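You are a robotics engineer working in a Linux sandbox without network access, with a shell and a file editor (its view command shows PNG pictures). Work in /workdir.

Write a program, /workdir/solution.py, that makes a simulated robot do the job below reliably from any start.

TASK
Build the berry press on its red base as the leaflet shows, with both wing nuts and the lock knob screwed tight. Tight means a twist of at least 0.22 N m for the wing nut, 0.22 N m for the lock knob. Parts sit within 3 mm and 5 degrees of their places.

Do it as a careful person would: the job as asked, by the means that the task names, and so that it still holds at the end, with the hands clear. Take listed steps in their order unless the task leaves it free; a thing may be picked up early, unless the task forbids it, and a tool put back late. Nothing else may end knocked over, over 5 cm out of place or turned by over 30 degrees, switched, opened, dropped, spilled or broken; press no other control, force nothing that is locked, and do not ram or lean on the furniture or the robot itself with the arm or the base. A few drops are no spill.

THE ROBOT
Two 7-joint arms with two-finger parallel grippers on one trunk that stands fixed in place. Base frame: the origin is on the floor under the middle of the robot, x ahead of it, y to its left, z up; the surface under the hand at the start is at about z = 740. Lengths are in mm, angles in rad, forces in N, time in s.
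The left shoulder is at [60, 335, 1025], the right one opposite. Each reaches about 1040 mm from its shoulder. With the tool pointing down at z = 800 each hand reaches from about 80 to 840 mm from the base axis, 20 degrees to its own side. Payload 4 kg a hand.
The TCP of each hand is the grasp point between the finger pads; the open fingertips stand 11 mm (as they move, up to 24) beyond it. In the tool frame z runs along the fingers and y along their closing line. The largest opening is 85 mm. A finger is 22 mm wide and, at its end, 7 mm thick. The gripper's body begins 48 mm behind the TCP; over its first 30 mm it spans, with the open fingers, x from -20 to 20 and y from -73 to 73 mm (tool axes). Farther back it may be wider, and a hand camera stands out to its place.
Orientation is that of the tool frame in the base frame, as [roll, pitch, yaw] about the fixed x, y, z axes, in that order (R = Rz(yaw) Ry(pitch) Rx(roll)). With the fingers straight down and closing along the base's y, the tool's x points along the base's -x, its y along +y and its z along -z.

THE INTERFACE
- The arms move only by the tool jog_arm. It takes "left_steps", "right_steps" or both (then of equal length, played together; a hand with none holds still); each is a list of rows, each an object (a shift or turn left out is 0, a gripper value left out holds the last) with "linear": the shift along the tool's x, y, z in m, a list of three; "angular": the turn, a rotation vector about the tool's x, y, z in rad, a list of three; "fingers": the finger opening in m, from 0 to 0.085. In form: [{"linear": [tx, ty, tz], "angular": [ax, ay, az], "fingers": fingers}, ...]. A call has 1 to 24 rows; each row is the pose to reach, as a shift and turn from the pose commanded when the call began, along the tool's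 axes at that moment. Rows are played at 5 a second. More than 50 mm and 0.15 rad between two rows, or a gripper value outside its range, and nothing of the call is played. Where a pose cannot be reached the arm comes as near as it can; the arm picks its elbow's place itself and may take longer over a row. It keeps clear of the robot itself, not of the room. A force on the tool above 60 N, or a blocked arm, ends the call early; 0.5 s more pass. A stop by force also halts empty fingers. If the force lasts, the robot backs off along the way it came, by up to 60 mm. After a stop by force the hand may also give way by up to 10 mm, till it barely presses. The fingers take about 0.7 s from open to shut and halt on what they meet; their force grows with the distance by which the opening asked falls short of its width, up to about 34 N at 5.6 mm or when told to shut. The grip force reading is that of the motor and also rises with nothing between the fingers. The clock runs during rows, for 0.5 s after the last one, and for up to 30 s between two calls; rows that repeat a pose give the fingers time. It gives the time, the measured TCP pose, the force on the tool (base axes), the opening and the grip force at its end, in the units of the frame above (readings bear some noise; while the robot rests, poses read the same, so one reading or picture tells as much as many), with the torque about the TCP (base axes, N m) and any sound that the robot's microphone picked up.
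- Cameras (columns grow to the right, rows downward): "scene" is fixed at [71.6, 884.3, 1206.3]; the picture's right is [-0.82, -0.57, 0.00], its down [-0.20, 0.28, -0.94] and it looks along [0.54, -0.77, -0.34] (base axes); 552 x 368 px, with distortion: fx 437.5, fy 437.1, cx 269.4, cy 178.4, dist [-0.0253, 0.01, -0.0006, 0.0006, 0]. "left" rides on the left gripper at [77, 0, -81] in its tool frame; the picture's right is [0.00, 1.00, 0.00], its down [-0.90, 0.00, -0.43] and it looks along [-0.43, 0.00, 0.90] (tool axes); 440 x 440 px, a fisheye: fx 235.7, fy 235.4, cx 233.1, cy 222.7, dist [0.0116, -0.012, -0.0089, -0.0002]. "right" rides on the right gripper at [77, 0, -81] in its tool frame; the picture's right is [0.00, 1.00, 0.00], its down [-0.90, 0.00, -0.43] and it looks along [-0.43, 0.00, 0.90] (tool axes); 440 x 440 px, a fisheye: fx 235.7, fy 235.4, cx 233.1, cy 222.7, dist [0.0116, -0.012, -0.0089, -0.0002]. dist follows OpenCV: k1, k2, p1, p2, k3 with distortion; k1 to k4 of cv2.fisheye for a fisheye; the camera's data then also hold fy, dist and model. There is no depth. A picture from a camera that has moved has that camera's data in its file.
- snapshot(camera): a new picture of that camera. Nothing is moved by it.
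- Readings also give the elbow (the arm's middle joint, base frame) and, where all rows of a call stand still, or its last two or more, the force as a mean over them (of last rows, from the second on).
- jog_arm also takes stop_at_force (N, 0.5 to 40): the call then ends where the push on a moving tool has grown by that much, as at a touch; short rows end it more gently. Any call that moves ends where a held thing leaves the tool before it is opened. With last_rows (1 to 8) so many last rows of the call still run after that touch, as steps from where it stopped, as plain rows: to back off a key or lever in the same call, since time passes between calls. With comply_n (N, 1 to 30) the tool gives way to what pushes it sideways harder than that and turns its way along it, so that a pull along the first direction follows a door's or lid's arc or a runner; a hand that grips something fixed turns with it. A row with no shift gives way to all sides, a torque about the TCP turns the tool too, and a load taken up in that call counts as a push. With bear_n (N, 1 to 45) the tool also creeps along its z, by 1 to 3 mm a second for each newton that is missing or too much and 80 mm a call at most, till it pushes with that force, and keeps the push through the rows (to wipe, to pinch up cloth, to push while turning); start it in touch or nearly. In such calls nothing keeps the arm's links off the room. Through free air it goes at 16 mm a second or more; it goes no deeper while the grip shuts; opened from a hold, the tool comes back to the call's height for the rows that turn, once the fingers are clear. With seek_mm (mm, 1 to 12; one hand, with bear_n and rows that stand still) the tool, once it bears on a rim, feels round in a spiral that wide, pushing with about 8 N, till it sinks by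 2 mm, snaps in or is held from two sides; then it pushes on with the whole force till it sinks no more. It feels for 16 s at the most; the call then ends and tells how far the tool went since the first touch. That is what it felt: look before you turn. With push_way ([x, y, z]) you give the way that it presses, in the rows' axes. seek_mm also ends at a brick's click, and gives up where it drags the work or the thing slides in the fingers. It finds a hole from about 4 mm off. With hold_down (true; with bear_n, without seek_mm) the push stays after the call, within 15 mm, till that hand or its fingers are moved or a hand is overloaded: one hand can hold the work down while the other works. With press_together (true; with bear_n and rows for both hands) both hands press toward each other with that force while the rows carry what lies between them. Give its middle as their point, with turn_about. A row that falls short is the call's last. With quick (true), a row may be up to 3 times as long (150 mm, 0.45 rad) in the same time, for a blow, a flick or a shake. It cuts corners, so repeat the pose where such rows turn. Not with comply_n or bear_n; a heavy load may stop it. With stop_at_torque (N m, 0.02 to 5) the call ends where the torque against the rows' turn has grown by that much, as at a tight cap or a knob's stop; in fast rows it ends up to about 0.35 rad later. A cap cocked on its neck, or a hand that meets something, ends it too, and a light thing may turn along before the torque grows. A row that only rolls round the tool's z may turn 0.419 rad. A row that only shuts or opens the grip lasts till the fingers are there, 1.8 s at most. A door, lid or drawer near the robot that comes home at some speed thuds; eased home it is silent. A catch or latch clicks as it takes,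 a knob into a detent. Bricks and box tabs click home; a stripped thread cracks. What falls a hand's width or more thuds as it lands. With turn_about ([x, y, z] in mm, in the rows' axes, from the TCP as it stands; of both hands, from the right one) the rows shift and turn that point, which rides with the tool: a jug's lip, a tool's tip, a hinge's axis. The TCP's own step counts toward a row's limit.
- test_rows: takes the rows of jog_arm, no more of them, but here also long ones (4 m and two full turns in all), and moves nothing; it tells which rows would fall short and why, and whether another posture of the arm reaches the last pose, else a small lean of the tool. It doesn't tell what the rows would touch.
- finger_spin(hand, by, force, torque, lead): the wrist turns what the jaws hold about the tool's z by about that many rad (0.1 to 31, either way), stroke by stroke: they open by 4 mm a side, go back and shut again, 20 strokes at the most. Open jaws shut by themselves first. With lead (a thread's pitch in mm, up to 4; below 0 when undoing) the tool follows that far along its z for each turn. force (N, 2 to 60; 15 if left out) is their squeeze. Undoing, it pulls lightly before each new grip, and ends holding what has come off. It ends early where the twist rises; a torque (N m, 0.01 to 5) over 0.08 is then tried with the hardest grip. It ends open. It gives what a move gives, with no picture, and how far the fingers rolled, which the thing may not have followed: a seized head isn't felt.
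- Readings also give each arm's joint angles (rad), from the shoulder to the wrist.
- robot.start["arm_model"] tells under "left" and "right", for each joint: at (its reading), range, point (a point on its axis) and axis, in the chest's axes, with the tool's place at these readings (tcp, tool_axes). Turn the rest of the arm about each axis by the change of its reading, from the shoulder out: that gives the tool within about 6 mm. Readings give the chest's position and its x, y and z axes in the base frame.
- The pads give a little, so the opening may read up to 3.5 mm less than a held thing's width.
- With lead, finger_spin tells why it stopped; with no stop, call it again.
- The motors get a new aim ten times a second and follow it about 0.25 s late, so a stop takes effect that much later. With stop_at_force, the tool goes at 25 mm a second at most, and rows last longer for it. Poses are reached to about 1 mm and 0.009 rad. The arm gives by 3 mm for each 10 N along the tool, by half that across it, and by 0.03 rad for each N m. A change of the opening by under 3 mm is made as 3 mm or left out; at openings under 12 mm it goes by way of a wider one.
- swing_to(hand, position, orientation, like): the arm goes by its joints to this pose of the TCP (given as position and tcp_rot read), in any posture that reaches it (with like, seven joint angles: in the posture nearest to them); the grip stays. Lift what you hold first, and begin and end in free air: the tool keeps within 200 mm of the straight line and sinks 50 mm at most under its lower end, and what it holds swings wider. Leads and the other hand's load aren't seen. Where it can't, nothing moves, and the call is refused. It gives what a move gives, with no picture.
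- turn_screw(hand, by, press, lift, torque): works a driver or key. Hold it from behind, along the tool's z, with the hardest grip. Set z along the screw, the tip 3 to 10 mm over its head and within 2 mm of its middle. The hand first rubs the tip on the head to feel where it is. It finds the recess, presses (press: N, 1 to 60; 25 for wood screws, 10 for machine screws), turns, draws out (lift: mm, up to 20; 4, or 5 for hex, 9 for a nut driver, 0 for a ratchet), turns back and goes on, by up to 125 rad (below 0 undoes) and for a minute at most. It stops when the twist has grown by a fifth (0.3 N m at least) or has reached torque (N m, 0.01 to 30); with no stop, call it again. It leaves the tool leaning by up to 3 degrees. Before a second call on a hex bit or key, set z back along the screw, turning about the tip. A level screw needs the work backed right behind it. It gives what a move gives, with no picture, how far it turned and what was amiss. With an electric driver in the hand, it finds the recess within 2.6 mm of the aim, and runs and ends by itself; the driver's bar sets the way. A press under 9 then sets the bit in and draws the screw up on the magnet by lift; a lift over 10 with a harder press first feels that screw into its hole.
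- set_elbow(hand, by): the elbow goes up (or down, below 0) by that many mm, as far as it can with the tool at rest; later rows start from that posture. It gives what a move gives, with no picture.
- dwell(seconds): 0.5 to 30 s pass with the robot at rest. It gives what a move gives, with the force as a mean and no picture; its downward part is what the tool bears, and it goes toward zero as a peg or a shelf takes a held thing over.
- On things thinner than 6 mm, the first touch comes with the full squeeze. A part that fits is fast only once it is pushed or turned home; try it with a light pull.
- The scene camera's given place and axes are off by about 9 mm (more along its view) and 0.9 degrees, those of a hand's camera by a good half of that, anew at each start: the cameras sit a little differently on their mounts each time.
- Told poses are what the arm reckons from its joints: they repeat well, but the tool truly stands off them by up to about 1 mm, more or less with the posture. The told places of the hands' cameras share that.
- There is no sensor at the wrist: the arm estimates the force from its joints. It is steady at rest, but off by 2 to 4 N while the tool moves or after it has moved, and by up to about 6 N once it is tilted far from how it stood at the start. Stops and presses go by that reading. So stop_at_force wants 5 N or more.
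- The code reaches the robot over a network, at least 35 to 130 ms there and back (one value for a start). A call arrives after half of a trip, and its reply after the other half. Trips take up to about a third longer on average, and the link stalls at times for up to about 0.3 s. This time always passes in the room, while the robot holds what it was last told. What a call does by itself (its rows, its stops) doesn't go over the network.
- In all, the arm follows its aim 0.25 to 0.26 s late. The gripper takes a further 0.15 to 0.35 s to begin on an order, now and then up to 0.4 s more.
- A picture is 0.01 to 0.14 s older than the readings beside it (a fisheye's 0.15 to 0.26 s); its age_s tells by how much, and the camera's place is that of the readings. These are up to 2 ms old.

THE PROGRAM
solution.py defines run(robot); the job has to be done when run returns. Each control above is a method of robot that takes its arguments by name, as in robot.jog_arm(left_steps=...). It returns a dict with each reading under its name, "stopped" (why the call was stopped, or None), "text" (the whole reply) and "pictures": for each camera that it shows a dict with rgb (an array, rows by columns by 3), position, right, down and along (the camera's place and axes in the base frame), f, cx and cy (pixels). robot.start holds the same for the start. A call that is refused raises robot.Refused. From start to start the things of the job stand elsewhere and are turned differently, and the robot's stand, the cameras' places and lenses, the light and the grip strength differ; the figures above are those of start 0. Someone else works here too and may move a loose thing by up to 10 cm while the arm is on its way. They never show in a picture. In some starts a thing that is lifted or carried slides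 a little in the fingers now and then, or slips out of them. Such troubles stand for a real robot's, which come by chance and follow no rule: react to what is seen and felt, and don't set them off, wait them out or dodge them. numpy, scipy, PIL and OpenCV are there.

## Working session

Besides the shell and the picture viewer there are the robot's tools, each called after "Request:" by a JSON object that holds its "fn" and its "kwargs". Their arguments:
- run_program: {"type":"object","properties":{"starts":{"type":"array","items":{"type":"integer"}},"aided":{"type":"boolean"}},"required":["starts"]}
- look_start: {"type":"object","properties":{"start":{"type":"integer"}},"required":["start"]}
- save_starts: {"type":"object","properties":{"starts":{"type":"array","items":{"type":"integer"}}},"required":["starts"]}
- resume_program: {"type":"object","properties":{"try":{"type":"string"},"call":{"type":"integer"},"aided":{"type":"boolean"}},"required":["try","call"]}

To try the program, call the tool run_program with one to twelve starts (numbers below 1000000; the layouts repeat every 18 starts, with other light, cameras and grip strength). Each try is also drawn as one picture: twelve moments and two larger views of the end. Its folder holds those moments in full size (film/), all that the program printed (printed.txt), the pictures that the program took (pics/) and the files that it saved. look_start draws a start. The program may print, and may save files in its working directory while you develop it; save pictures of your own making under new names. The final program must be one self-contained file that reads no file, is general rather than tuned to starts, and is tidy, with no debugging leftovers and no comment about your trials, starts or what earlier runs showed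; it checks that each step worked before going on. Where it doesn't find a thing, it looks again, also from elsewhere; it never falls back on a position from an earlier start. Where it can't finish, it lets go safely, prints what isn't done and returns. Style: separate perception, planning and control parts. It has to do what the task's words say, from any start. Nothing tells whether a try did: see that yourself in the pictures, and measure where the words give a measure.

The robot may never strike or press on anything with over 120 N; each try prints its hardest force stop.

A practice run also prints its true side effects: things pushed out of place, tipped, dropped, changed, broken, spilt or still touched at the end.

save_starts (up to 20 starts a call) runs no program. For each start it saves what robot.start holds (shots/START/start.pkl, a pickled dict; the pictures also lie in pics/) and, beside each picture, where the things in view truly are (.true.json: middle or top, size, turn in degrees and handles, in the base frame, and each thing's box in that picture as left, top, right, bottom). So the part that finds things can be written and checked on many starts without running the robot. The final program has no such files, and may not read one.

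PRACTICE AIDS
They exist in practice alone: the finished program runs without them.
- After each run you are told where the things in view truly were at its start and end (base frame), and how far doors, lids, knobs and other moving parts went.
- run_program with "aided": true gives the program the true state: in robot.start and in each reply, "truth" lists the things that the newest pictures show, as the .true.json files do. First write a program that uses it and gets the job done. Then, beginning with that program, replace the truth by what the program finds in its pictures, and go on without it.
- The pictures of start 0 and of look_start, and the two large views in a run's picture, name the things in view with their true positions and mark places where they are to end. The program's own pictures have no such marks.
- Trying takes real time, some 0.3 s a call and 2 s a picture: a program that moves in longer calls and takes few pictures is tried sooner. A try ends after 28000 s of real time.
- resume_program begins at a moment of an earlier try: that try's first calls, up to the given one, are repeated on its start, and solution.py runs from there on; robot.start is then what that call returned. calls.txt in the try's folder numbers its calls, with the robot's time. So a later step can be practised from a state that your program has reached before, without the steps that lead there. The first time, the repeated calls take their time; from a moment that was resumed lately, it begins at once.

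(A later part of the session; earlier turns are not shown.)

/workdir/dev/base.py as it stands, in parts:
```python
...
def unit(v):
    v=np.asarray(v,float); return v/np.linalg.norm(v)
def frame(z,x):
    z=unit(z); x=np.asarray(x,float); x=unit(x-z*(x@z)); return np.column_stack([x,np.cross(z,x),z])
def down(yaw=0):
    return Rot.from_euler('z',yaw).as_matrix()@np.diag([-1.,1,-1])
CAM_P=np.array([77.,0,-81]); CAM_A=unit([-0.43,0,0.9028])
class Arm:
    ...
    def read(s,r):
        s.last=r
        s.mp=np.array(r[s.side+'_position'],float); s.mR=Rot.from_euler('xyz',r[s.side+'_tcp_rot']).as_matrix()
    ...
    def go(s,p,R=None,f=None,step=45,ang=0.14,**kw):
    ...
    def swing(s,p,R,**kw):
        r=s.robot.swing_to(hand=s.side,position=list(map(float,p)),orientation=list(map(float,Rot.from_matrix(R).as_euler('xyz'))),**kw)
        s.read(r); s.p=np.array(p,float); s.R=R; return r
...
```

View /workdir/view/a.png

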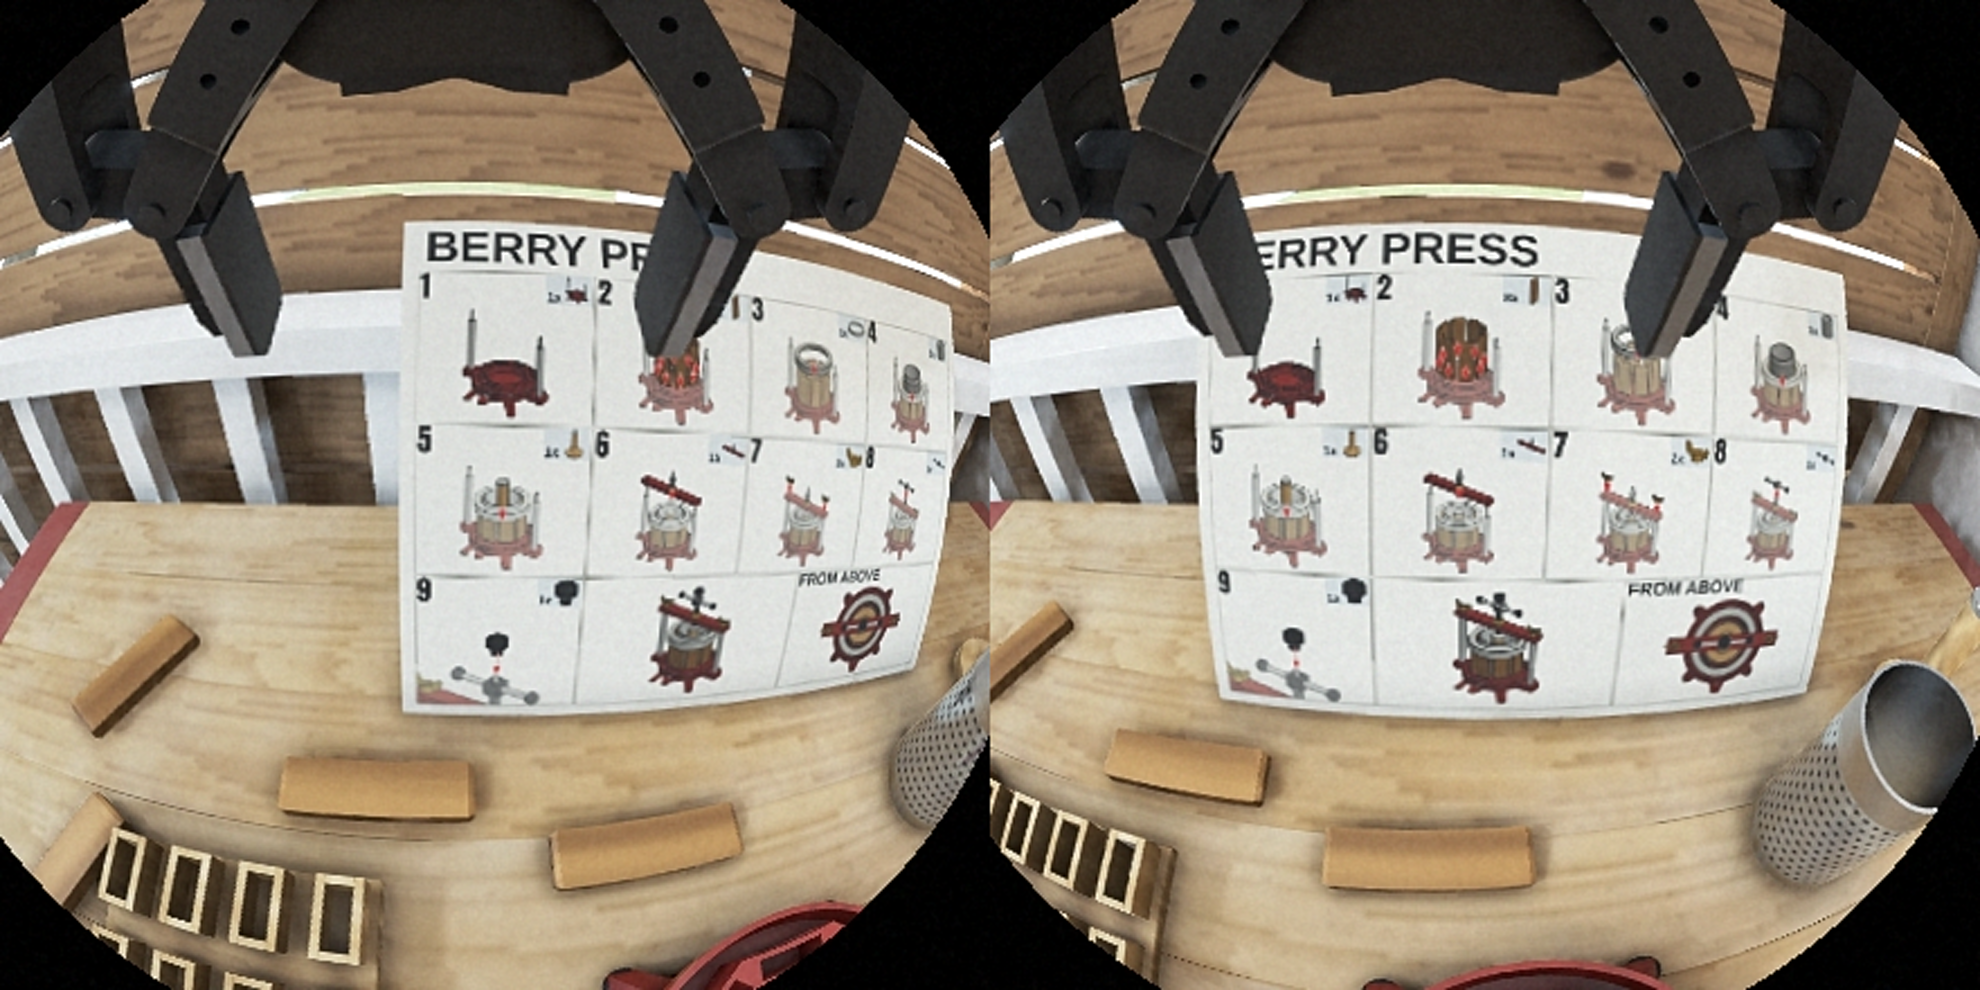

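```bash
cd /workdir; cat >> dev/base.py <<'E'
def rodr(a,th):
    K=np.array([[0,-a[2],a[1]],[a[2],0,-a[0]],[-a[1],a[0],0]])
    return np.eye(3)+np.sin(th)[:,None,None]*K+(1-np.cos(th))[:,None,None]*(K@K)
class Kin:
    def __init__(s,start,side):
        m=start['arm_model'][side]; C=np.array(start['chest axes'],float).T; c=np.array(start['chest position'],float)
        s.q0=np.array(m['at']); s.lim=np.array(m['range']); s.pt=np.array(m['point'])@C.T+c
        s.ax=np.array([unit(a) for a in m['axis']])@C.T; s.tcp=C@m['tcp']+c
        u,_,vt=np.linalg.svd(C@np.array(m['tool_axes']).T); s.R0=u@vt
    def fk(s,q):
        q=np.atleast_2d(q); n=len(q); R=np.tile(np.eye(3),(n,1,1)); t=np.zeros((n,3)); P=np.zeros((n,7,3)); A=np.zeros((n,7,3))
        for i in range(7):
            P[:,i]=R@s.pt[i]+t; A[:,i]=R@s.ax[i]
            R=R@rodr(s.ax[i],q[:,i]-s.q0[i]); t=P[:,i]-R@s.pt[i]
        return R@s.tcp+t,R@s.R0,P,A
    def ik(s,p,R,q,iters=40):
        q=np.array(np.broadcast_to(q,(len(p),7)))
        for _ in range(iters):
            tp,tR,P,A=s.fk(q)
            e=np.hstack([(p-tp)/300,Rot.from_matrix(R@tR.transpose(0,2,1)).as_rotvec()])
            J=np.concatenate([np.cross(A,tp[:,None]-P)/300,A],2).transpose(0,2,1)
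            dq=(J.transpose(0,2,1)@np.linalg.solve(J@J.transpose(0,2,1)+0.002*np.eye(6),e[...,None]))[...,0]
            dq*=np.minimum(1,0.4/np.maximum(1e-9,np.abs(dq).max(1)))[:,None]
            q=np.clip(q+dq,s.lim[:,0]+.03,s.lim[:,1]-.03)
        return q,np.linalg.norm(e,axis=1)
def save_pic(r,arm,name,store):
    pic=r['pictures'][arm.side]; store.append(dict(name=name,side=arm.side,pic=pic,p=arm.mp.copy(),R=arm.mR.copy(),q=arm.last[arm.side+'_joint angles'],w=arm.last[arm.side+'_gripper_width'],truth=r.get('truth')))
E
cat dev/base.py > solution.py; cat >> solution.py <<'E'
def run(robot):
    A={s:Arm(robot,s) for s in('left','right')}; K={s:Kin(robot.start,s) for s in A}
    store=[]
    def view(side,name,tg,dist,tilt,az,off=0.25):
        # tool z tilted by `tilt` towards azimuth az; camera on the side given by roll
        a=A[side]; tg=np.array(tg,float)
        d=np.array([np.sin(tilt)*np.cos(az),np.sin(tilt)*np.sin(az),-np.cos(tilt)])
        cam=tg-d*dist
        At=unit([-np.sin(.445-off),0,np.cos(.445-off)]); Ct=np.column_stack([[0,1,0],np.cross(At,[0,1,0]),At])
        c=[]
        for roll in np.arange(0,6.28,0.26):
            F=frame(d,[np.cos(roll),np.sin(roll),0.01]); R=F@Ct.T; c.append((cam-R@CAM_P,R))
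        p=np.array([x[0] for x in c]); R=np.array([x[1] for x in c])
        q0=np.array(a.last[side+'_joint angles'])
        q,e=K[side].ik(p,R,q0)
        tip=p+R[:,:,2]*15
        cost=e*1000+np.abs(q-K[side].q0).sum(1)*.3+np.abs(q-q0).sum(1)*.3+R[:,2,2]*3+(tip[:,2]<tg[2]+25)*100
        i=cost.argmin()
        if cost[i]>30: print(name,'no view'); return
        if np.linalg.norm((p[i]-a.p)[:2])>30:
            a.go([a.p[0],a.p[1],max(a.p[2],1020)])
            try: a.swing([p[i][0],p[i][1],max(p[i][2],1020)],R[i],like=list(map(float,q[i])))
            except robot.Refused as ex: print(name,'refused',ex); return
        r=a.go(p[i],R[i]); robot.dwell(seconds=0.5); a.read(robot.dwell(seconds=0.5))
        save_pic(robot.snapshot(camera=side),a,name,store); print(name,len(store)-1,a.mp,np.round(q[i],2),a.last[side+'_joint angles'],r['time_s'])
    A['right'].go([330,-380,1100])
    view('left','base',[619,12,800],290,0.0,0)
    view('left','base',[619,12,800],260,0.5,0)
    view('left','base',[619,12,800],260,0.9,0)
    view('left','baseclose',[619,12,790],150,0.45,0)
    view('left','post',[615,117,945],130,0.8,-0.5)
    view('left','hoop',[514,274,760],160,0.5,0)
    view('left','rack',[720,285,770],170,0.5,0)
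    view('left','knob',[490,420,760],130,0.8,0)
    view('left','stand',[660,478,830],140,0.6,0.5)
    view('left','stave',[458,90,750],130,0.7,0.0)
    A['left'].go([A['left'].p[0],A['left'].p[1],1050]); A['left'].go([330,380,1100],down())
    view('right','bar',[516,-371,800],170,0.1,0)
    view('right','bar',[516,-371,800],150,0.9,-0.3)
    view('right','handle',[628,-238,755],130,0.1,0)
    view('right','handle',[628,-238,755],130,0.7,0)
    view('right','nut',[725,-383,750],125,0.3,0)
    view('right','nut',[755,-456,750],125,0.7,0)
    view('right','plunger',[833,-309,850],150,0.7,0)
    view('right','sleeve',[767,-182,850],170,0.5,0.2)
    pickle.dump(store,open('store.pkl','wb'))
E
```

```text
(no output)
```

Request:
{"fn": "run_program", "kwargs": {"starts": [0]}}

```text
start 0: the program ran to its end; ended at 161 s after 111 calls; force stops 0; side effects: none; picture: runs/003_start0/film.png
truly, at the start (base frame, mm): berry press base middle [619.0, 12.0, 849.0], turned -88.0 degrees; oak stave middle [621.0, 186.0, 746.0], turned 109.0 degrees; oak stave middle [579.0, 440.0, 746.0], turned 46.0 degrees; oak stave middle [458.0, 90.0, 746.0], turned -40.0 degrees; oak stave middle [780.0, 59.0, 746.0], turned 141.0 degrees; oak stave middle [660.0, 478.0, 797.0], turned -85.0 degrees; oak stave middle [728.0, 406.0, 751.0], turned -90.0 degrees; oak stave middle [823.0, 217.0, 746.0], turned 47.0 degrees; oak stave middle [888.0, 409.0, 746.0], turned -43.0 degrees; basket hoop middle [514.0, 274.0, 751.0], turned -76.0 degrees; sieve sleeve middle [767.0, -182.0, 802.0], turned 173.0 degrees; wooden plunger middle [833.0, -309.0, 804.0], turned -80.0 degrees; press crossbar middle [516.0, -371.0, 789.0], turned 71.0 degrees; press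 handle middle [628.0, -238.0, 749.0], turned -82.0 degrees; wing nut middle [725.0, -383.0, 749.0], turned 160.0 degrees; wing nut middle [755.0, -456.0, 749.0], turned 52.0 degrees
truly, at the end (base frame, mm): berry press base middle [619.0, 12.0, 849.0], turned -88.0 degrees; oak stave middle [621.0, 186.0, 746.0], turned 109.0 degrees; oak stave middle [579.0, 440.0, 746.0], turned 46.0 degrees; oak stave middle [458.0, 90.0, 746.0], turned -40.0 degrees; oak stave middle [780.0, 59.0, 746.0], turned 141.0 degrees; oak stave middle [660.0, 478.0, 797.0], turned -85.0 degrees; oak stave middle [728.0, 406.0, 751.0], turned -90.0 degrees; oak stave middle [823.0, 217.0, 746.0], turned 47.0 degrees; oak stave middle [888.0, 409.0, 746.0], turned -43.0 degrees; basket hoop middle [514.0, 274.0, 751.0], turned -76.0 degrees; sieve sleeve middle [767.0, -182.0, 802.0], turned 173.0 degrees; wooden plunger middle [833.0, -309.0, 804.0], turned -80.0 degrees; press crossbar middle [516.0, -371.0, 789.0], turned 71.0 degrees; press handle middle [698.0, -291.0, 749.0], turned -83.0 degrees; wing nut middle [725.0, -383.0, 749.0], turned 160.0 degrees; wing nut middle [755.0, -456.0, 749.0], turned 52.0 degrees
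base 0 [635.3  69.6 995.8] [ 0.26  0.85 -0.21  0.76 -0.04  1.53  1.46] [0.26, 0.845, -0.199, 0.757, -0.045, 1.529, 1.464] 8.9
base 1 [591.   24.6 973.2] [ 0.44  0.6  -0.27  1.34  0.36  0.97  2.13] [0.483, 0.592, -0.178, 1.335, 0.291, 0.962, 2.185] 15.9
base 2 [514.3 -32.6 934.6] [1.04 0.61 0.01 1.7  1.06 0.85 2.13] [0.981, 0.618, -0.079, 1.698, 1.103, 0.897, 2.103] 22.9
baseclose 3 [647.4  25.1 865.6] [ 0.4   0.84 -0.24  1.23  0.36  0.87  2.19] [0.501, 0.822, -0.038, 1.237, 0.162, 0.841, 2.313] 30.7
post 4 [ 633.2  117.9 1012. ] [-0.1   0.45 -0.54  1.65  0.2   0.5   3.02] [-0.126, 0.461, -0.581, 1.653, 0.255, 0.501, 2.979] 38.0
hoop 5 [533.9 286.5 845.7] [-0.08  0.51 -0.22  2.02  0.3   0.32  2.58] [-0.154, 0.517, -0.312, 2.023, 0.428, 0.335, 2.461] 44.1
rack 6 [735.4 297.8 864.7] [-0.17  0.86 -0.4   1.25  0.39  0.79  2.64] [-0.236, 0.89, -0.548, 1.25, 0.559, 0.82, 2.539] 52.0
knob 7 [505.7 430.  826.9] [-0.33  0.54  0.08  2.36  0.76 -0.43  2.58] [-0.398, 0.538, -0.007, 2.361, 0.686, -0.4, 2.66] 62.0
stand 8 [688.3 464.4 898.4] [-0.29  0.72 -0.32  1.44  0.7   0.76  2.68] [-0.386, 0.754, -0.506, 1.436, 0.845, 0.829, 2.583] 71.7
stave 9 [462.3  42.4 800.3] [ 0.7   0.77 -0.38  1.98  1.41  0.83  1.85] [0.536, 0.843, -0.635, 1.972, 1.503, 1.023, 1.812] 79.6
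bar 10 [ 566.2 -386.9  880.6] [-0.6   0.88 -0.9   1.39  0.62  1.27  2.53] [-0.546, 0.836, -0.784, 1.391, 0.527, 1.236, 2.592] 94.9
bar 11 [ 504.5 -309.6  851.1] [ 0.21  0.66 -0.4   2.38  1.91  1.01  1.63] [0.054, 0.73, -0.634, 2.374, 1.883, 1.166, 1.688] 104.1
handle 12 [ 676.1 -268.3  795.7] [-0.24  1.14 -0.75  1.01  0.6   1.25  2.23] [-0.082, 1.047, -0.316, 1.012, 0.182, 1.175, 2.452] 115.1
handle 13 [ 641.3 -275.3  813.1] [-0.07  0.7  -0.15  1.93  0.24 -0.04  2.25] [-0.07, 0.7, -0.155, 1.936, 0.216, -0.038, 2.278] 124.7
nut 14 [ 757.  -424.5  792.2] [-0.36  1.14 -0.44  0.87  0.27  1.05  2.47] [-0.314, 1.114, -0.29, 0.878, 0.108, 1.038, 2.543] 136.3
nut 15 [ 777.4 -481.   808.1] [-0.51  1.   -0.41  1.27  0.22  0.44  2.93] [-0.634, 1.077, -0.703, 1.264, 0.714, 0.527, 2.585] 145.6
plunger 16 [ 842.  -322.   929.8] [-0.27  0.99 -0.7   0.93  0.71  0.88  2.59] [-0.26, 0.991, -0.681, 0.935, 0.696, 0.874, 2.595] 152.6
sleeve 17 [ 783.6 -204.8  942.2] [-0.11  0.99 -0.74  0.83  0.58  1.15  2.54] [-0.11, 0.986, -0.716, 0.834, 0.565, 1.143, 2.543] 158.5
```

```bash
cd /workdir; cat > dev/sheet.py <<'E'
import pickle,sys,cv2,numpy as np
def sheet(ims,cols,scale,out,labels=None):
    ims=[cv2.resize(i,None,fx=scale,fy=scale,interpolation=cv2.INTER_CUBIC) for i in ims]
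    if labels:
        for i,l in zip(ims,labels): cv2.putText(i,str(l),(5,22),0,0.7,(0,255,255),2)
    while len(ims)%cols: ims.append(np.zeros_like(ims[0]))
    cv2.imwrite(out,np.vstack([np.hstack(ims[i:i+cols]) for i in range(0,len(ims),cols)]))
if __name__=='__main__':
    st=pickle.load(open(sys.argv[1],'rb')); idx=eval(sys.argv[2]); cols=int(sys.argv[3]); sc=float(sys.argv[4]); crop=eval(sys.argv[5]) if len(sys.argv)>5 else (0,0,440,440)
    sheet([st[i]['pic']['rgb'][crop[1]:crop[3],crop[0]:crop[2],::-1] for i in idx],cols,sc,'/workdir/view/a.png',[f"{i} {st[i]['name']}" for i in idx])
E
python3 dev/sheet.py runs/003_start0/store.pkl "[0,1,2,3]" 2 2.4 "(50,0,420,340)"; cp view/a.png view/b.png;  python3 dev/sheet.py runs/003_start0/store.pkl "[4,5,6,7,8,9]" 3 2.2 "(90,20,380,300)"
```

```text
(no output)
```

View /workdir/view/b.png

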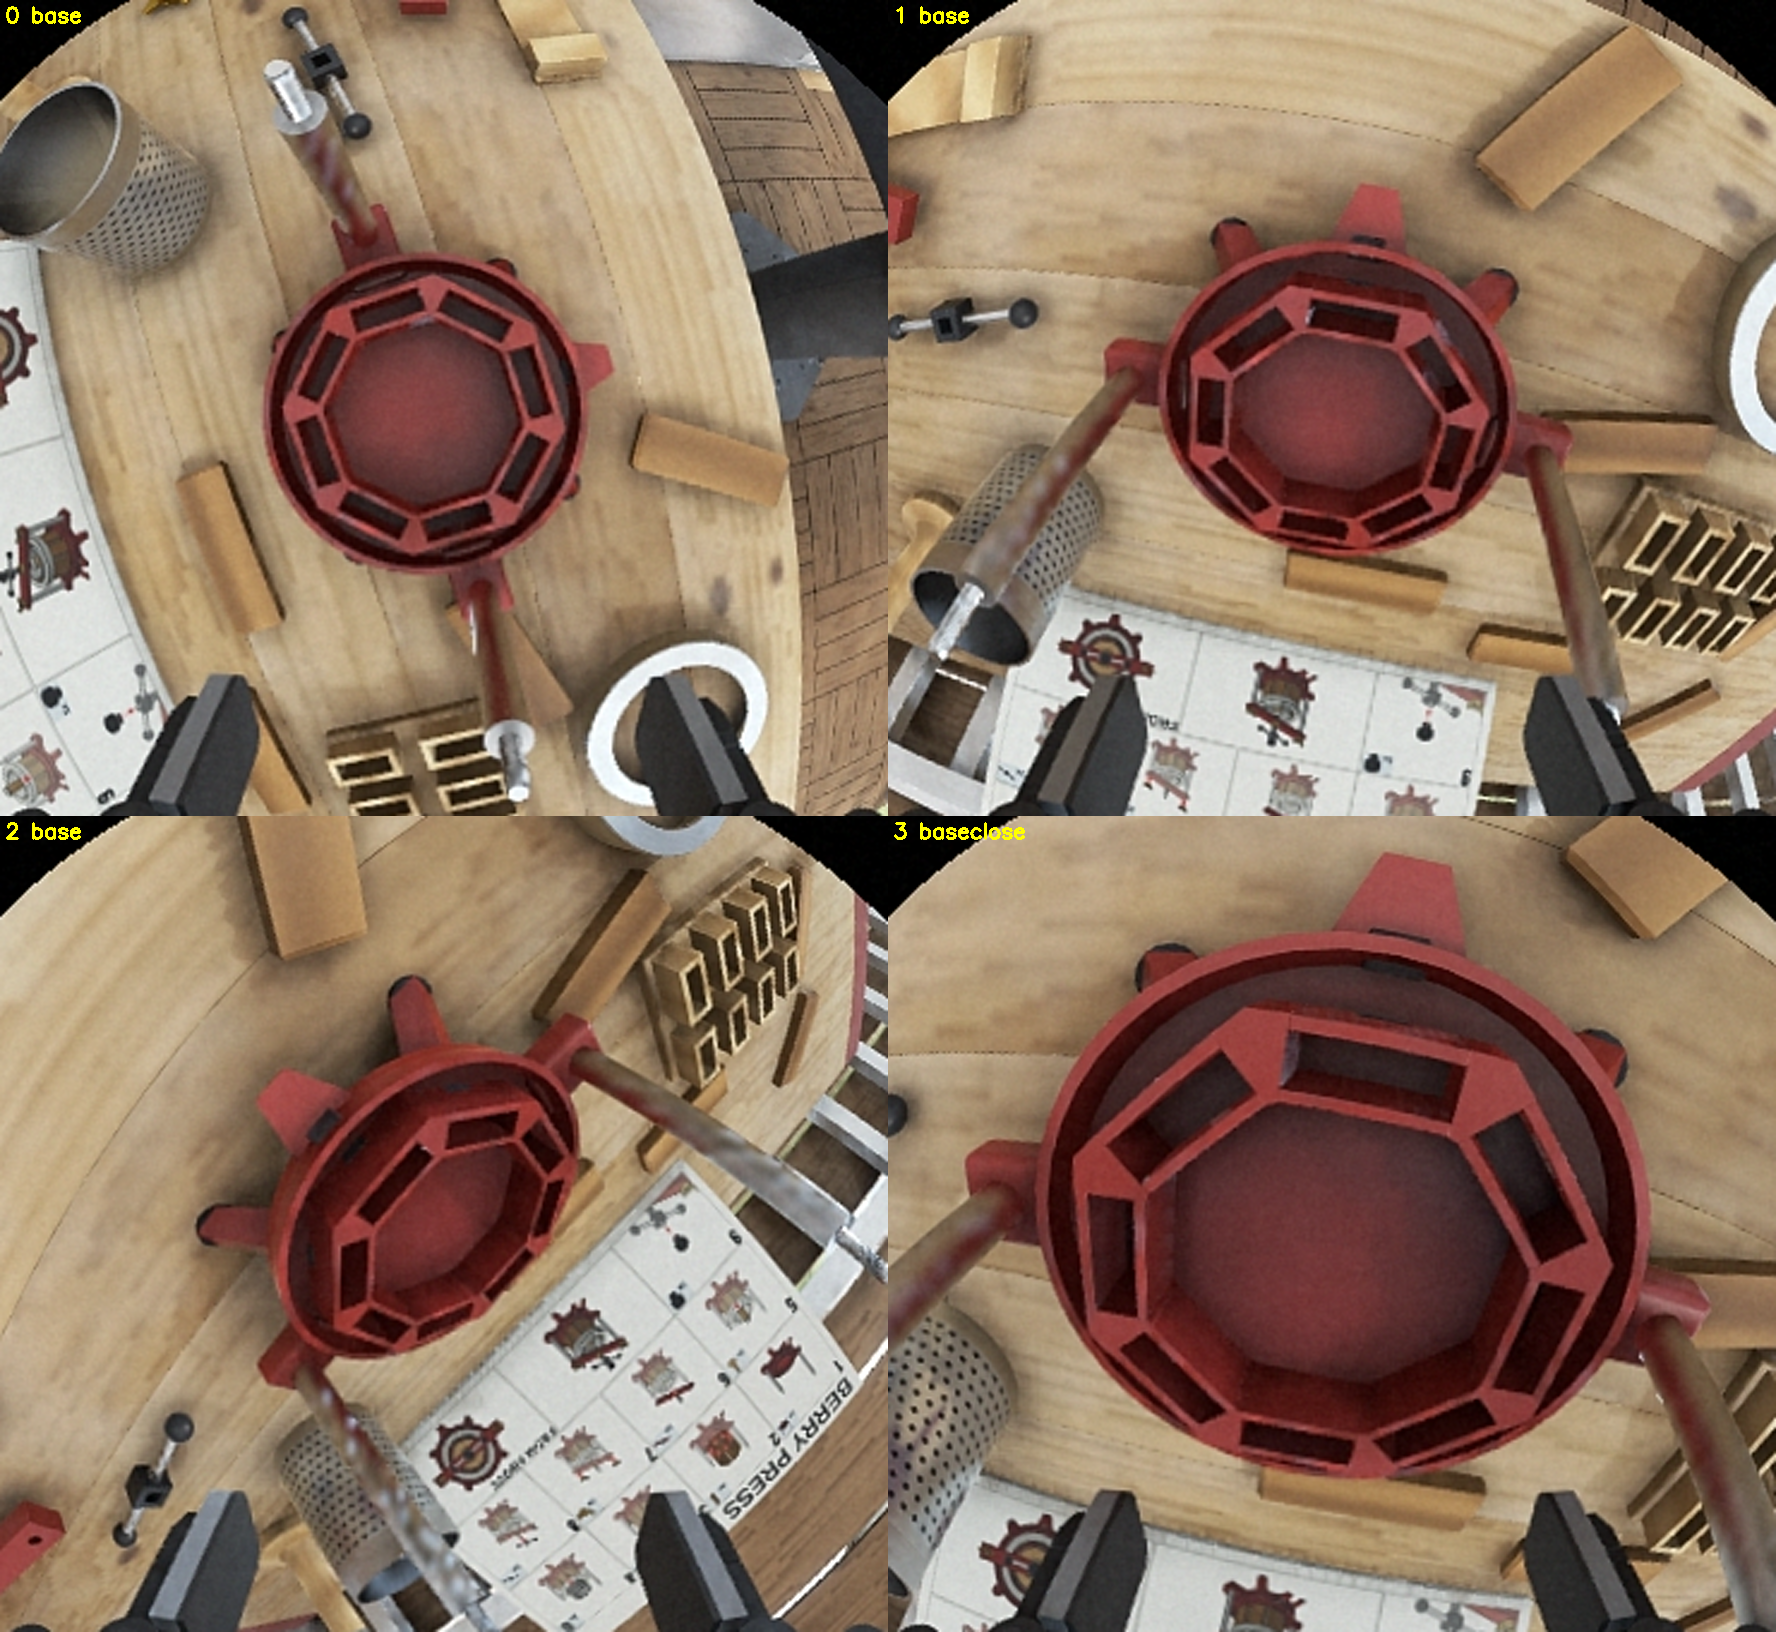

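View /workdir/view/a.png

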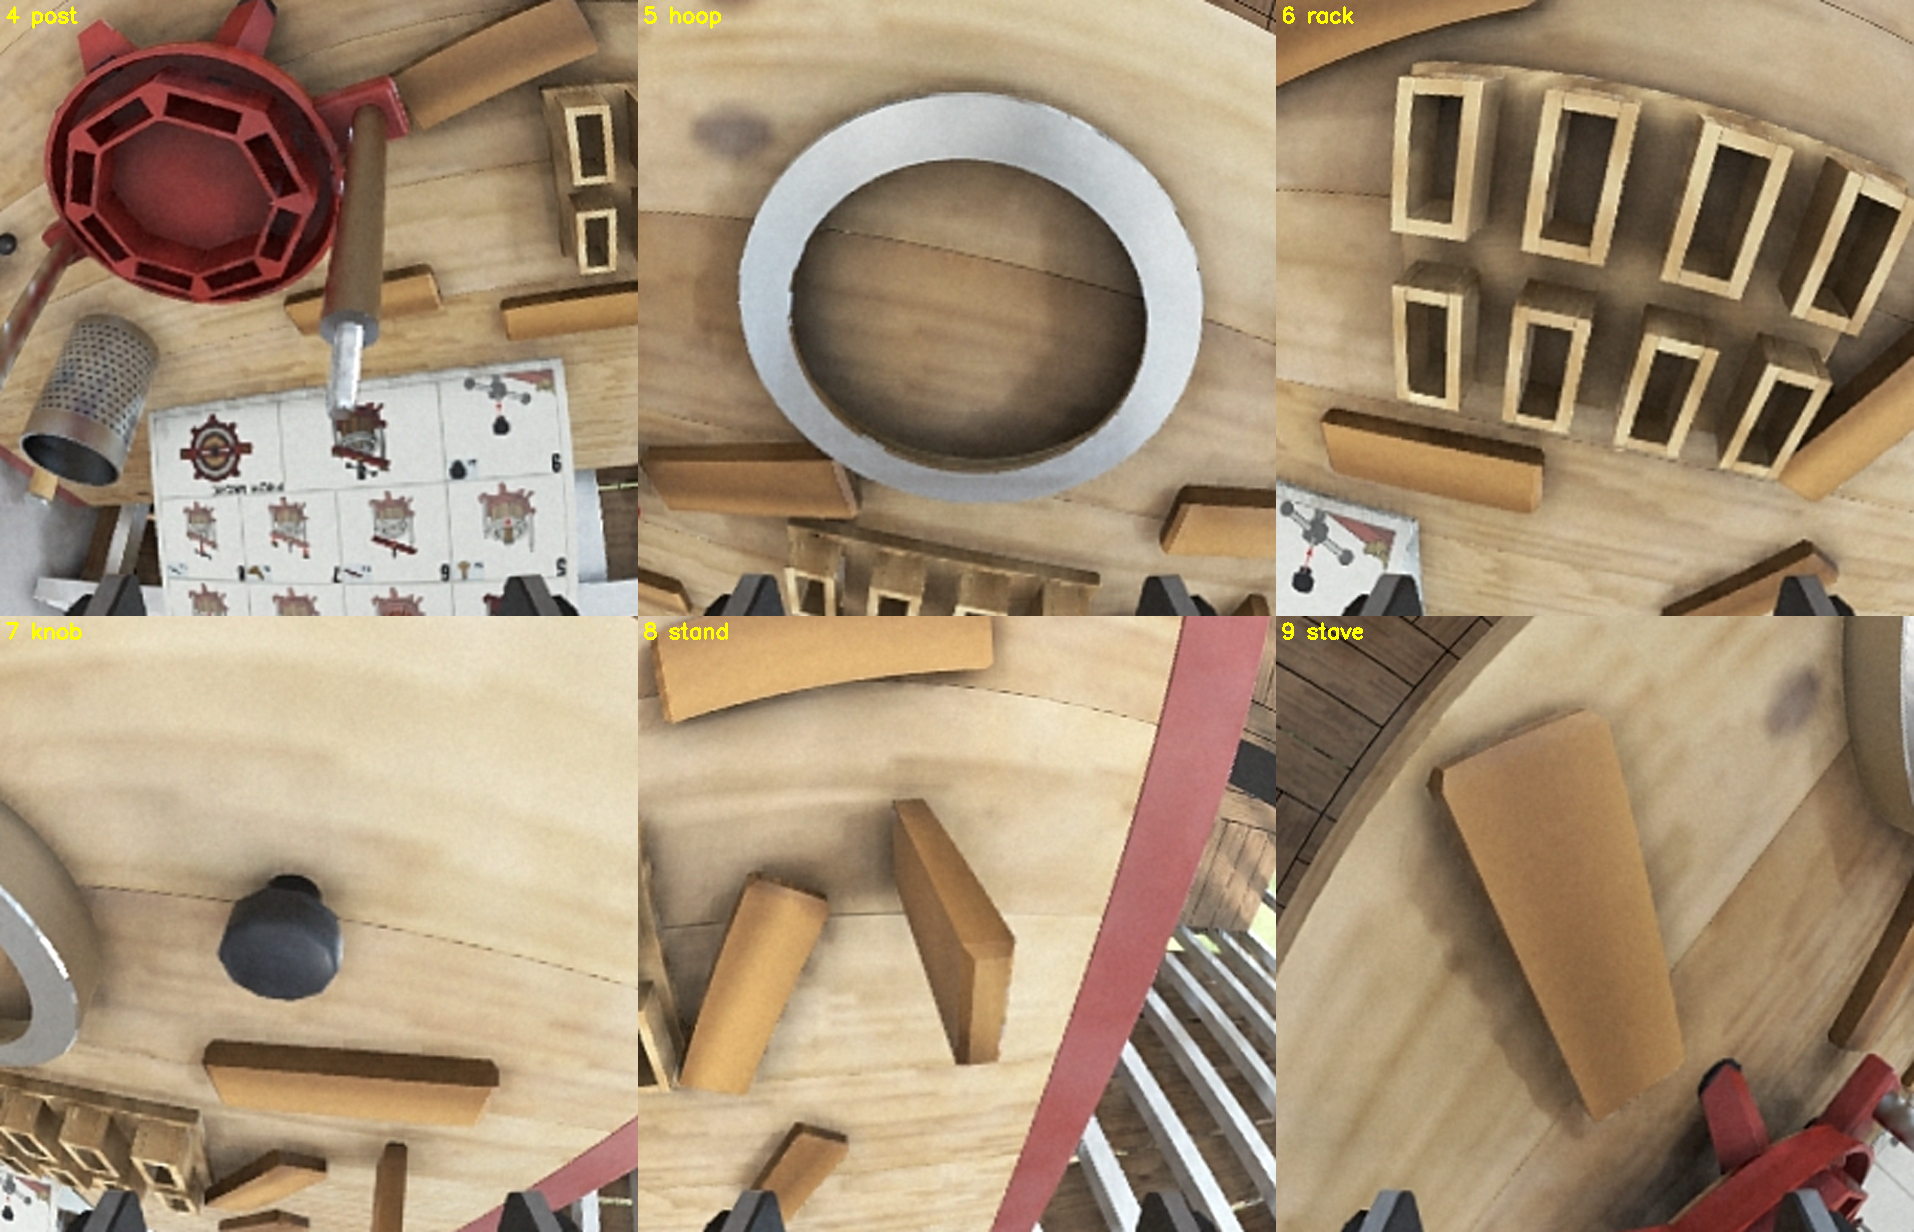

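```bash
cd /workdir; python3 dev/sheet.py runs/003_start0/store.pkl "[10,11,12,13,14,15,16,17]" 3 2.2 "(90,20,380,300)"
```

```text
(no output)
```

View /workdir/view/a.png

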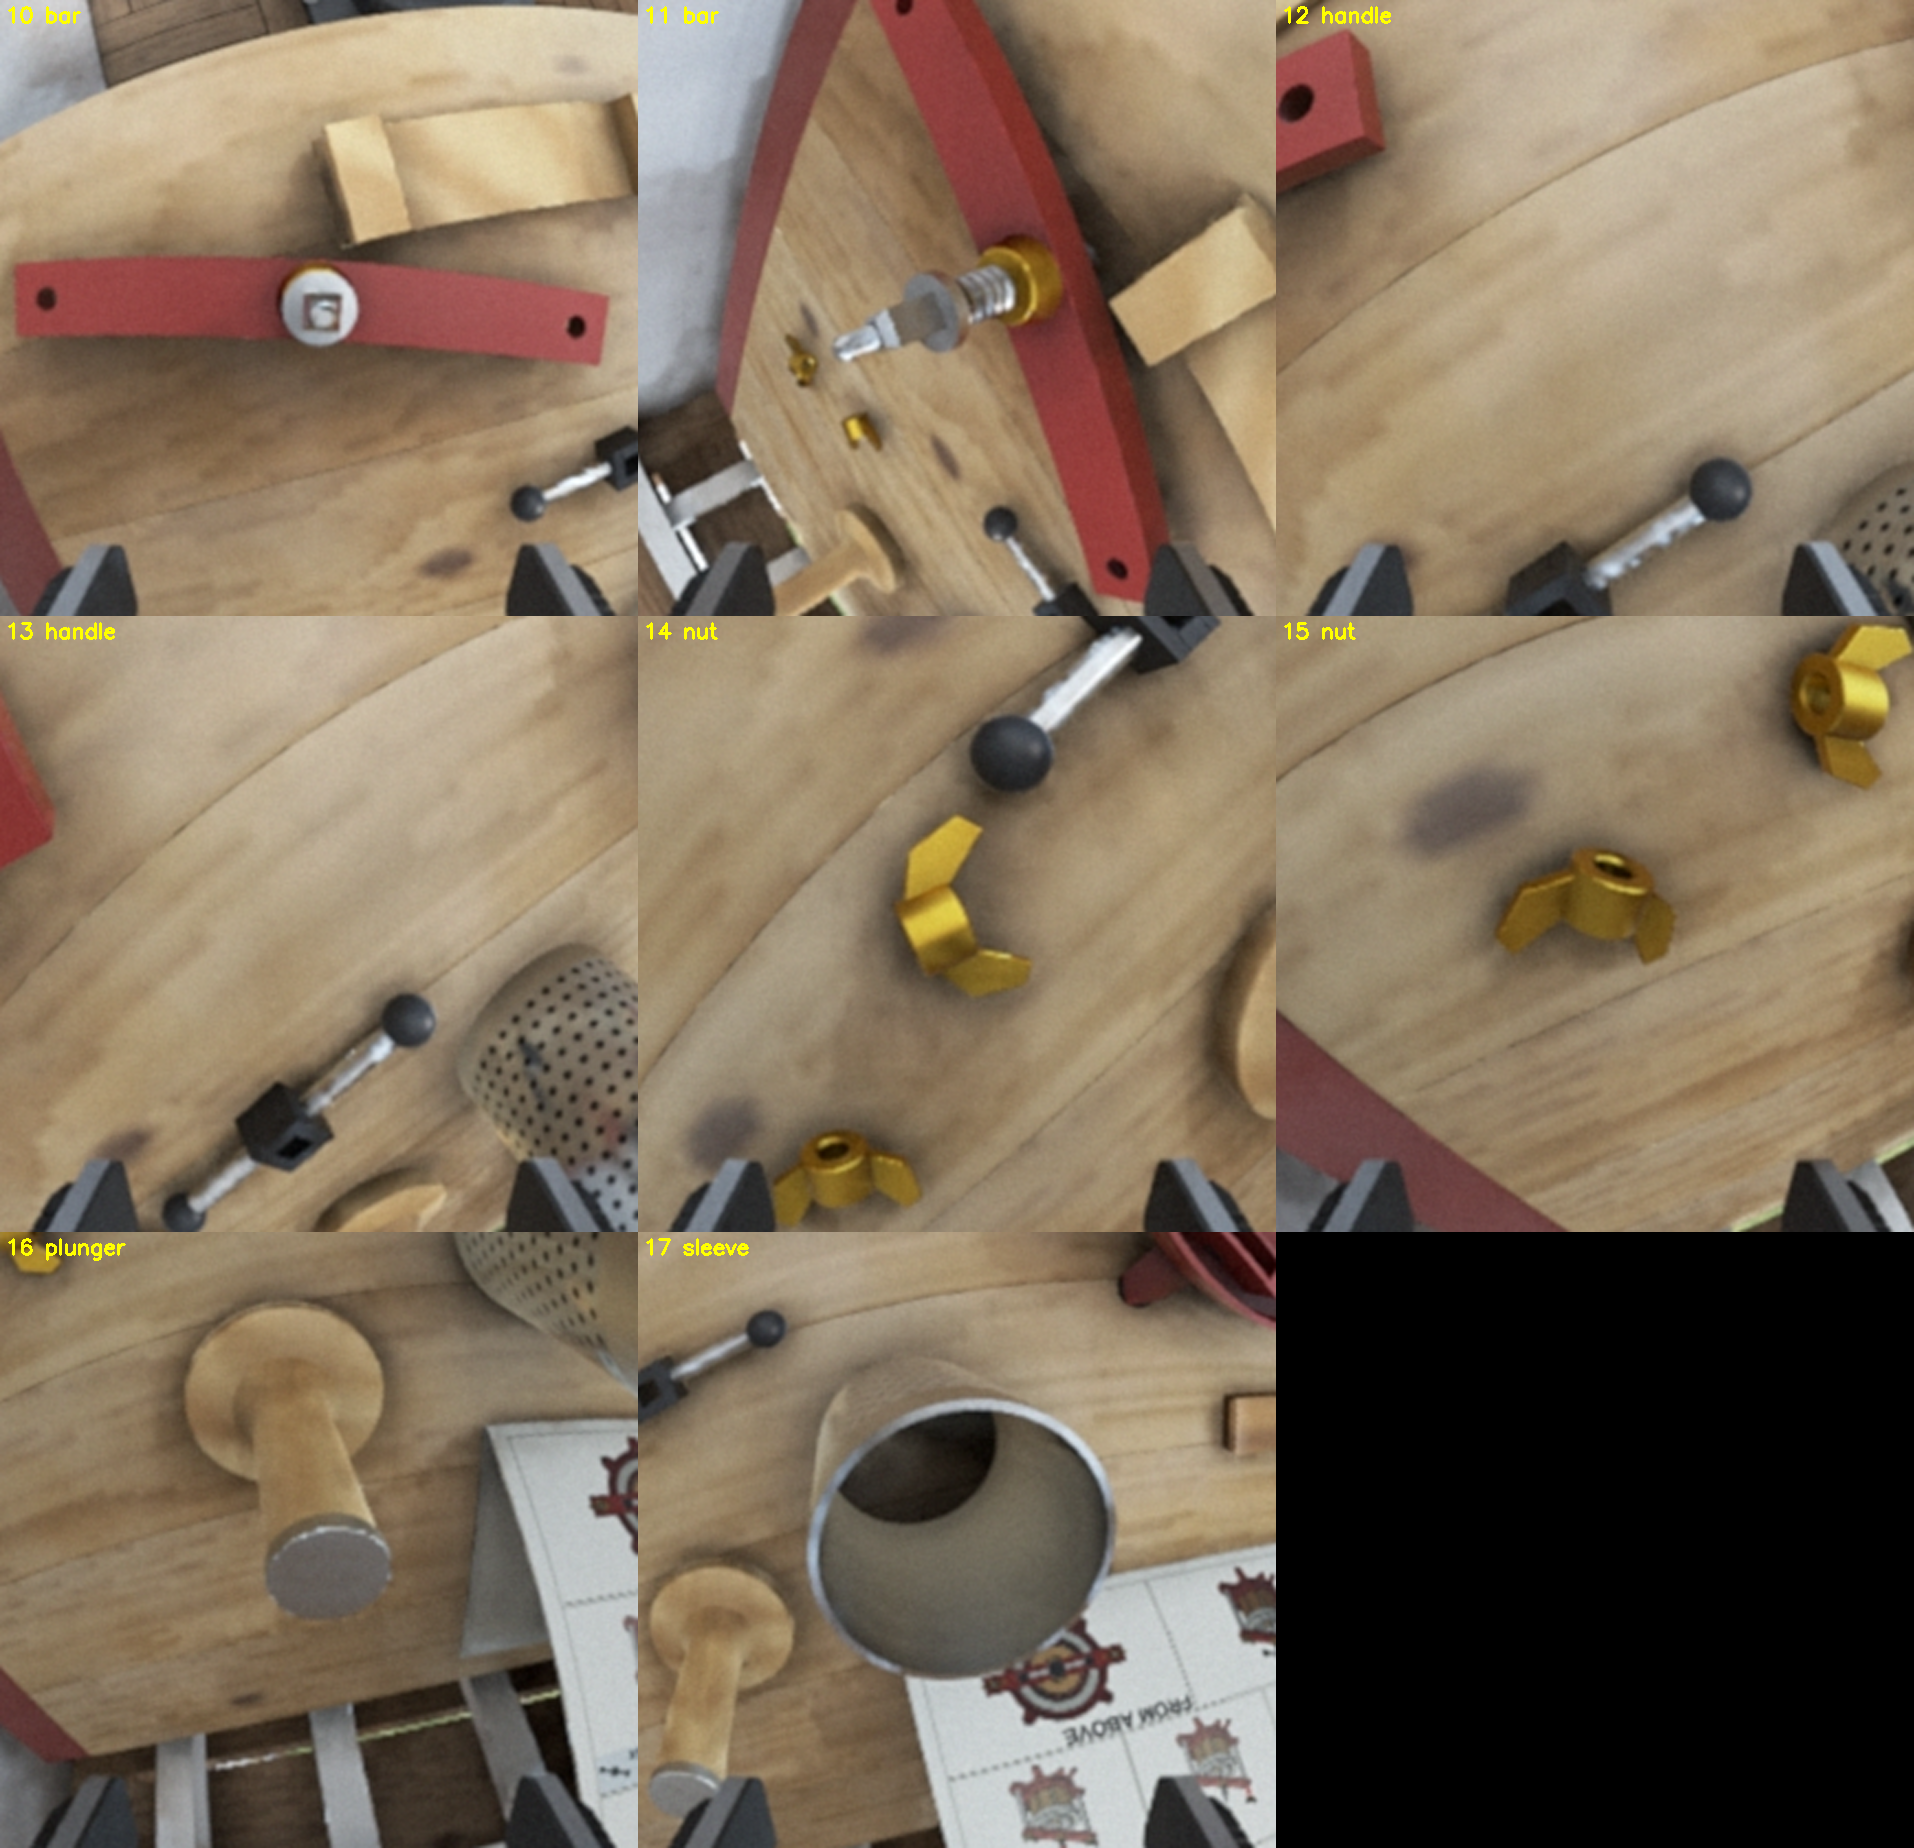

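```bash
cd /workdir; python3 - <<'E'
import pickle,numpy as np,sys,cv2
sys.path.insert(0,'dev')
from sheet import sheet
ims=[];lab=[]
for i in range(18):
    d=pickle.load(open(f'shots/{i}/start.pkl','rb'))
    print(i,d['left_position'],d['left_tcp_rot'],d['right_position'],d['right_tcp_rot'],d['left_gripper_width'],d['chest position'],np.round(d['pictures']['scene']['position']),[(p['f'],p['cx'],p['cy']) for c,p in d['pictures'].items() if c=='left'], d['left_joint angles'])
    if i in(6,10,12,16):
        for c in('right','left'): ims.append(d['pictures'][c]['rgb'][...,::-1]); lab.append(f'{i} {c}')
sheet(ims,4,1.1,'view/a.png',lab)
E
```

```text
0 [420.5, 186.6, 1111.7] [-3.141, -0.002, -3.14] [411.8, -205.1, 1095.0] [3.14, -0.002, 3.138] 85.3 [-0.1, 0.1, 1024.9] [  72.  884. 1206.] [(235.7, 233.1, 222.7)] [0.012, 0.208, -0.464, 1.436, 0.093, 1.52, 2.669]
1 [405.8, 214.9, 1098.6] [-3.142, 0.0, 3.14] [447.7, -105.4, 1107.2] [-3.142, 0.0, 3.14] 85.3 [-0.1, -0.1, 1024.7] [ 219.  958. 1248.] [(235.7, 233.1, 222.7)] [-0.243, 0.175, -0.674, 1.538, 0.108, 1.468, 2.707]
2 [480.0, 255.2, 1032.1] [3.141, 0.0, -3.141] [439.3, -135.9, 1059.9] [3.141, 0.0, -3.141] 85.2 [0.0, 0.0, 1024.8] [ 127. 1030. 1088.] [(235.7, 233.1, 222.7)] [-0.168, 0.339, -0.476, 1.534, 0.159, 1.307, 2.815]
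3 [525.2, 139.5, 1026.3] [3.142, 0.0, 3.14] [461.0, -287.5, 1105.0] [-3.14, 0.001, 3.142] 85.1 [0.1, 0.0, 1024.9] [ 364.  899. 1252.] [(235.7, 233.1, 222.7)] [-0.014, 0.579, -0.721, 1.271, 0.374, 1.424, 2.464]
4 [438.8, 138.0, 1110.6] [3.141, 0.002, -3.141] [414.2, -200.2, 1124.5] [3.14, 0.002, 3.14] 85.1 [0.2, 0.1, 1024.6] [ 249.  826. 1349.] [(235.7, 233.1, 222.7)] [0.091, 0.311, -0.543, 1.326, 0.159, 1.546, 2.527]
5 [503.7, 203.6, 1023.3] [-3.141, -0.002, -3.141] [502.2, -207.5, 1029.0] [-3.141, 0.0, 3.141] 85.0 [-0.1, -0.1, 1024.9] [ -91. 1084. 1285.] [(235.7, 233.1, 222.7)] [-0.251, 0.52, -0.862, 1.428, 0.394, 1.374, 2.52]
6 [413.0, 202.1, 1105.2] [-3.14, 0.0, -3.141] [478.8, -257.5, 1075.8] [3.14, 0.002, 3.14] 85.2 [0.1, 0.0, 1024.8] [-224. 1047. 1294.] [(235.7, 233.1, 222.7)] [-0.035, 0.175, -0.461, 1.494, 0.077, 1.489, 2.714]
7 [458.3, 293.1, 1034.2] [3.142, 0.002, -3.142] [448.9, -98.0, 1104.0] [3.142, 0.0, 3.142] 85.3 [-0.0, 0.0, 1024.7] [ -38.  822. 1221.] [(235.7, 233.1, 222.7)] [2.286, -0.698, 1.527, 1.655, 0.7, 1.532, 2.339]
8 [412.4, 203.4, 1114.3] [-3.138, 0.0, -3.138] [506.3, -198.0, 1018.0] [3.141, 0.0, 3.14] 85.3 [0.2, 0.1, 1024.5] [ 194.  934. 1154.] [(235.7, 233.1, 222.7)] [-0.021, 0.168, -0.438, 1.471, 0.068, 1.517, 2.723]
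9 [460.7, 287.5, 1051.7] [-3.141, 0.0, 3.14] [454.6, -72.0, 1031.8] [3.14, 0.001, 3.14] 85.3 [-0.0, 0.1, 1025.0] [ 213.  916. 1284.] [(235.7, 233.1, 222.7)] [-0.63, 0.41, -1.07, 1.548, 0.363, 1.4, 2.676]
10 [451.7, -83.3, 1055.8] [-3.141, 0.0, 3.14] [328.2, -501.1, 1060.1] [-3.141, 0.002, 3.14] 85.2 [0.0, -0.0, 1025.0] [ 430.  535. 1138.] [(235.7, 233.1, 222.7)] [0.833, 0.649, 0.054, 0.902, -0.033, 1.59, 2.353]
11 [491.5, 231.7, 1029.7] [-3.141, 0.0, 3.141] [497.2, -220.0, 1033.8] [3.141, 0.002, 3.14] 85.1 [0.1, 0.1, 1024.8] [ -53.  758. 1108.] [(235.7, 233.1, 222.7)] [-0.173, 0.398, -0.581, 1.484, 0.22, 1.326, 2.716]
12 [451.6, 302.4, 1091.6] [-3.142, 0.002, 3.14] [527.6, -129.5, 1021.8] [3.14, 0.0, -3.142] 85.2 [0.2, -0.1, 1024.8] [-133. 1274. 1181.] [(235.7, 233.1, 222.7)] [-0.796, 0.497, -1.391, 1.471, 0.49, 1.571, 2.574]
13 [416.6, 195.1, 1098.5] [3.142, 0.002, -3.141] [514.3, -176.1, 1046.0] [3.14, 0.002, 3.14] 85.2 [-0.1, 0.1, 1024.8] [ 161.  914. 1198.] [(235.7, 233.1, 222.7)] [-0.461, 0.339, -1.145, 1.485, 0.309, 1.513, 2.461]
14 [430.5, 160.9, 1124.9] [-3.14, 0.002, 3.14] [467.7, -277.0, 1042.3] [3.142, 0.003, 3.138] 85.2 [-0.1, -0.2, 1024.8] [ 122.  818. 1280.] [(235.7, 233.1, 222.7)] [-0.195, 0.333, -0.909, 1.332, 0.262, 1.595, 2.466]
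15 [507.2, 195.2, 1021.8] [-3.141, -0.002, -3.141] [505.5, -199.8, 1043.1] [3.141, 0.0, 3.142] 85.2 [0.1, -0.1, 1024.8] [ -35.  764. 1112.] [(235.7, 233.1, 222.7)] [-0.171, 0.503, -0.749, 1.414, 0.342, 1.36, 2.555]
16 [465.4, 481.4, 1031.1] [-3.142, 0.0, -3.141] [374.6, 38.8, 998.2] [-3.141, 0.0, 3.142] 85.2 [-0.0, -0.0, 1024.9] [-748.  877. 1405.] [(235.7, 233.1, 222.7)] [0.269, 0.398, 0.92, 1.552, -0.321, 1.353, -2.459]
17 [441.6, 128.2, 1119.5] [3.142, 0.0, 3.141] [480.2, -255.1, 1048.9] [-3.141, 0.004, 3.14] 85.0 [-0.0, 0.1, 1024.9] [ 206.  908. 1095.] [(235.7, 233.1, 222.7)] [0.136, 0.325, -0.515, 1.276, 0.157, 1.581, 2.515]
```

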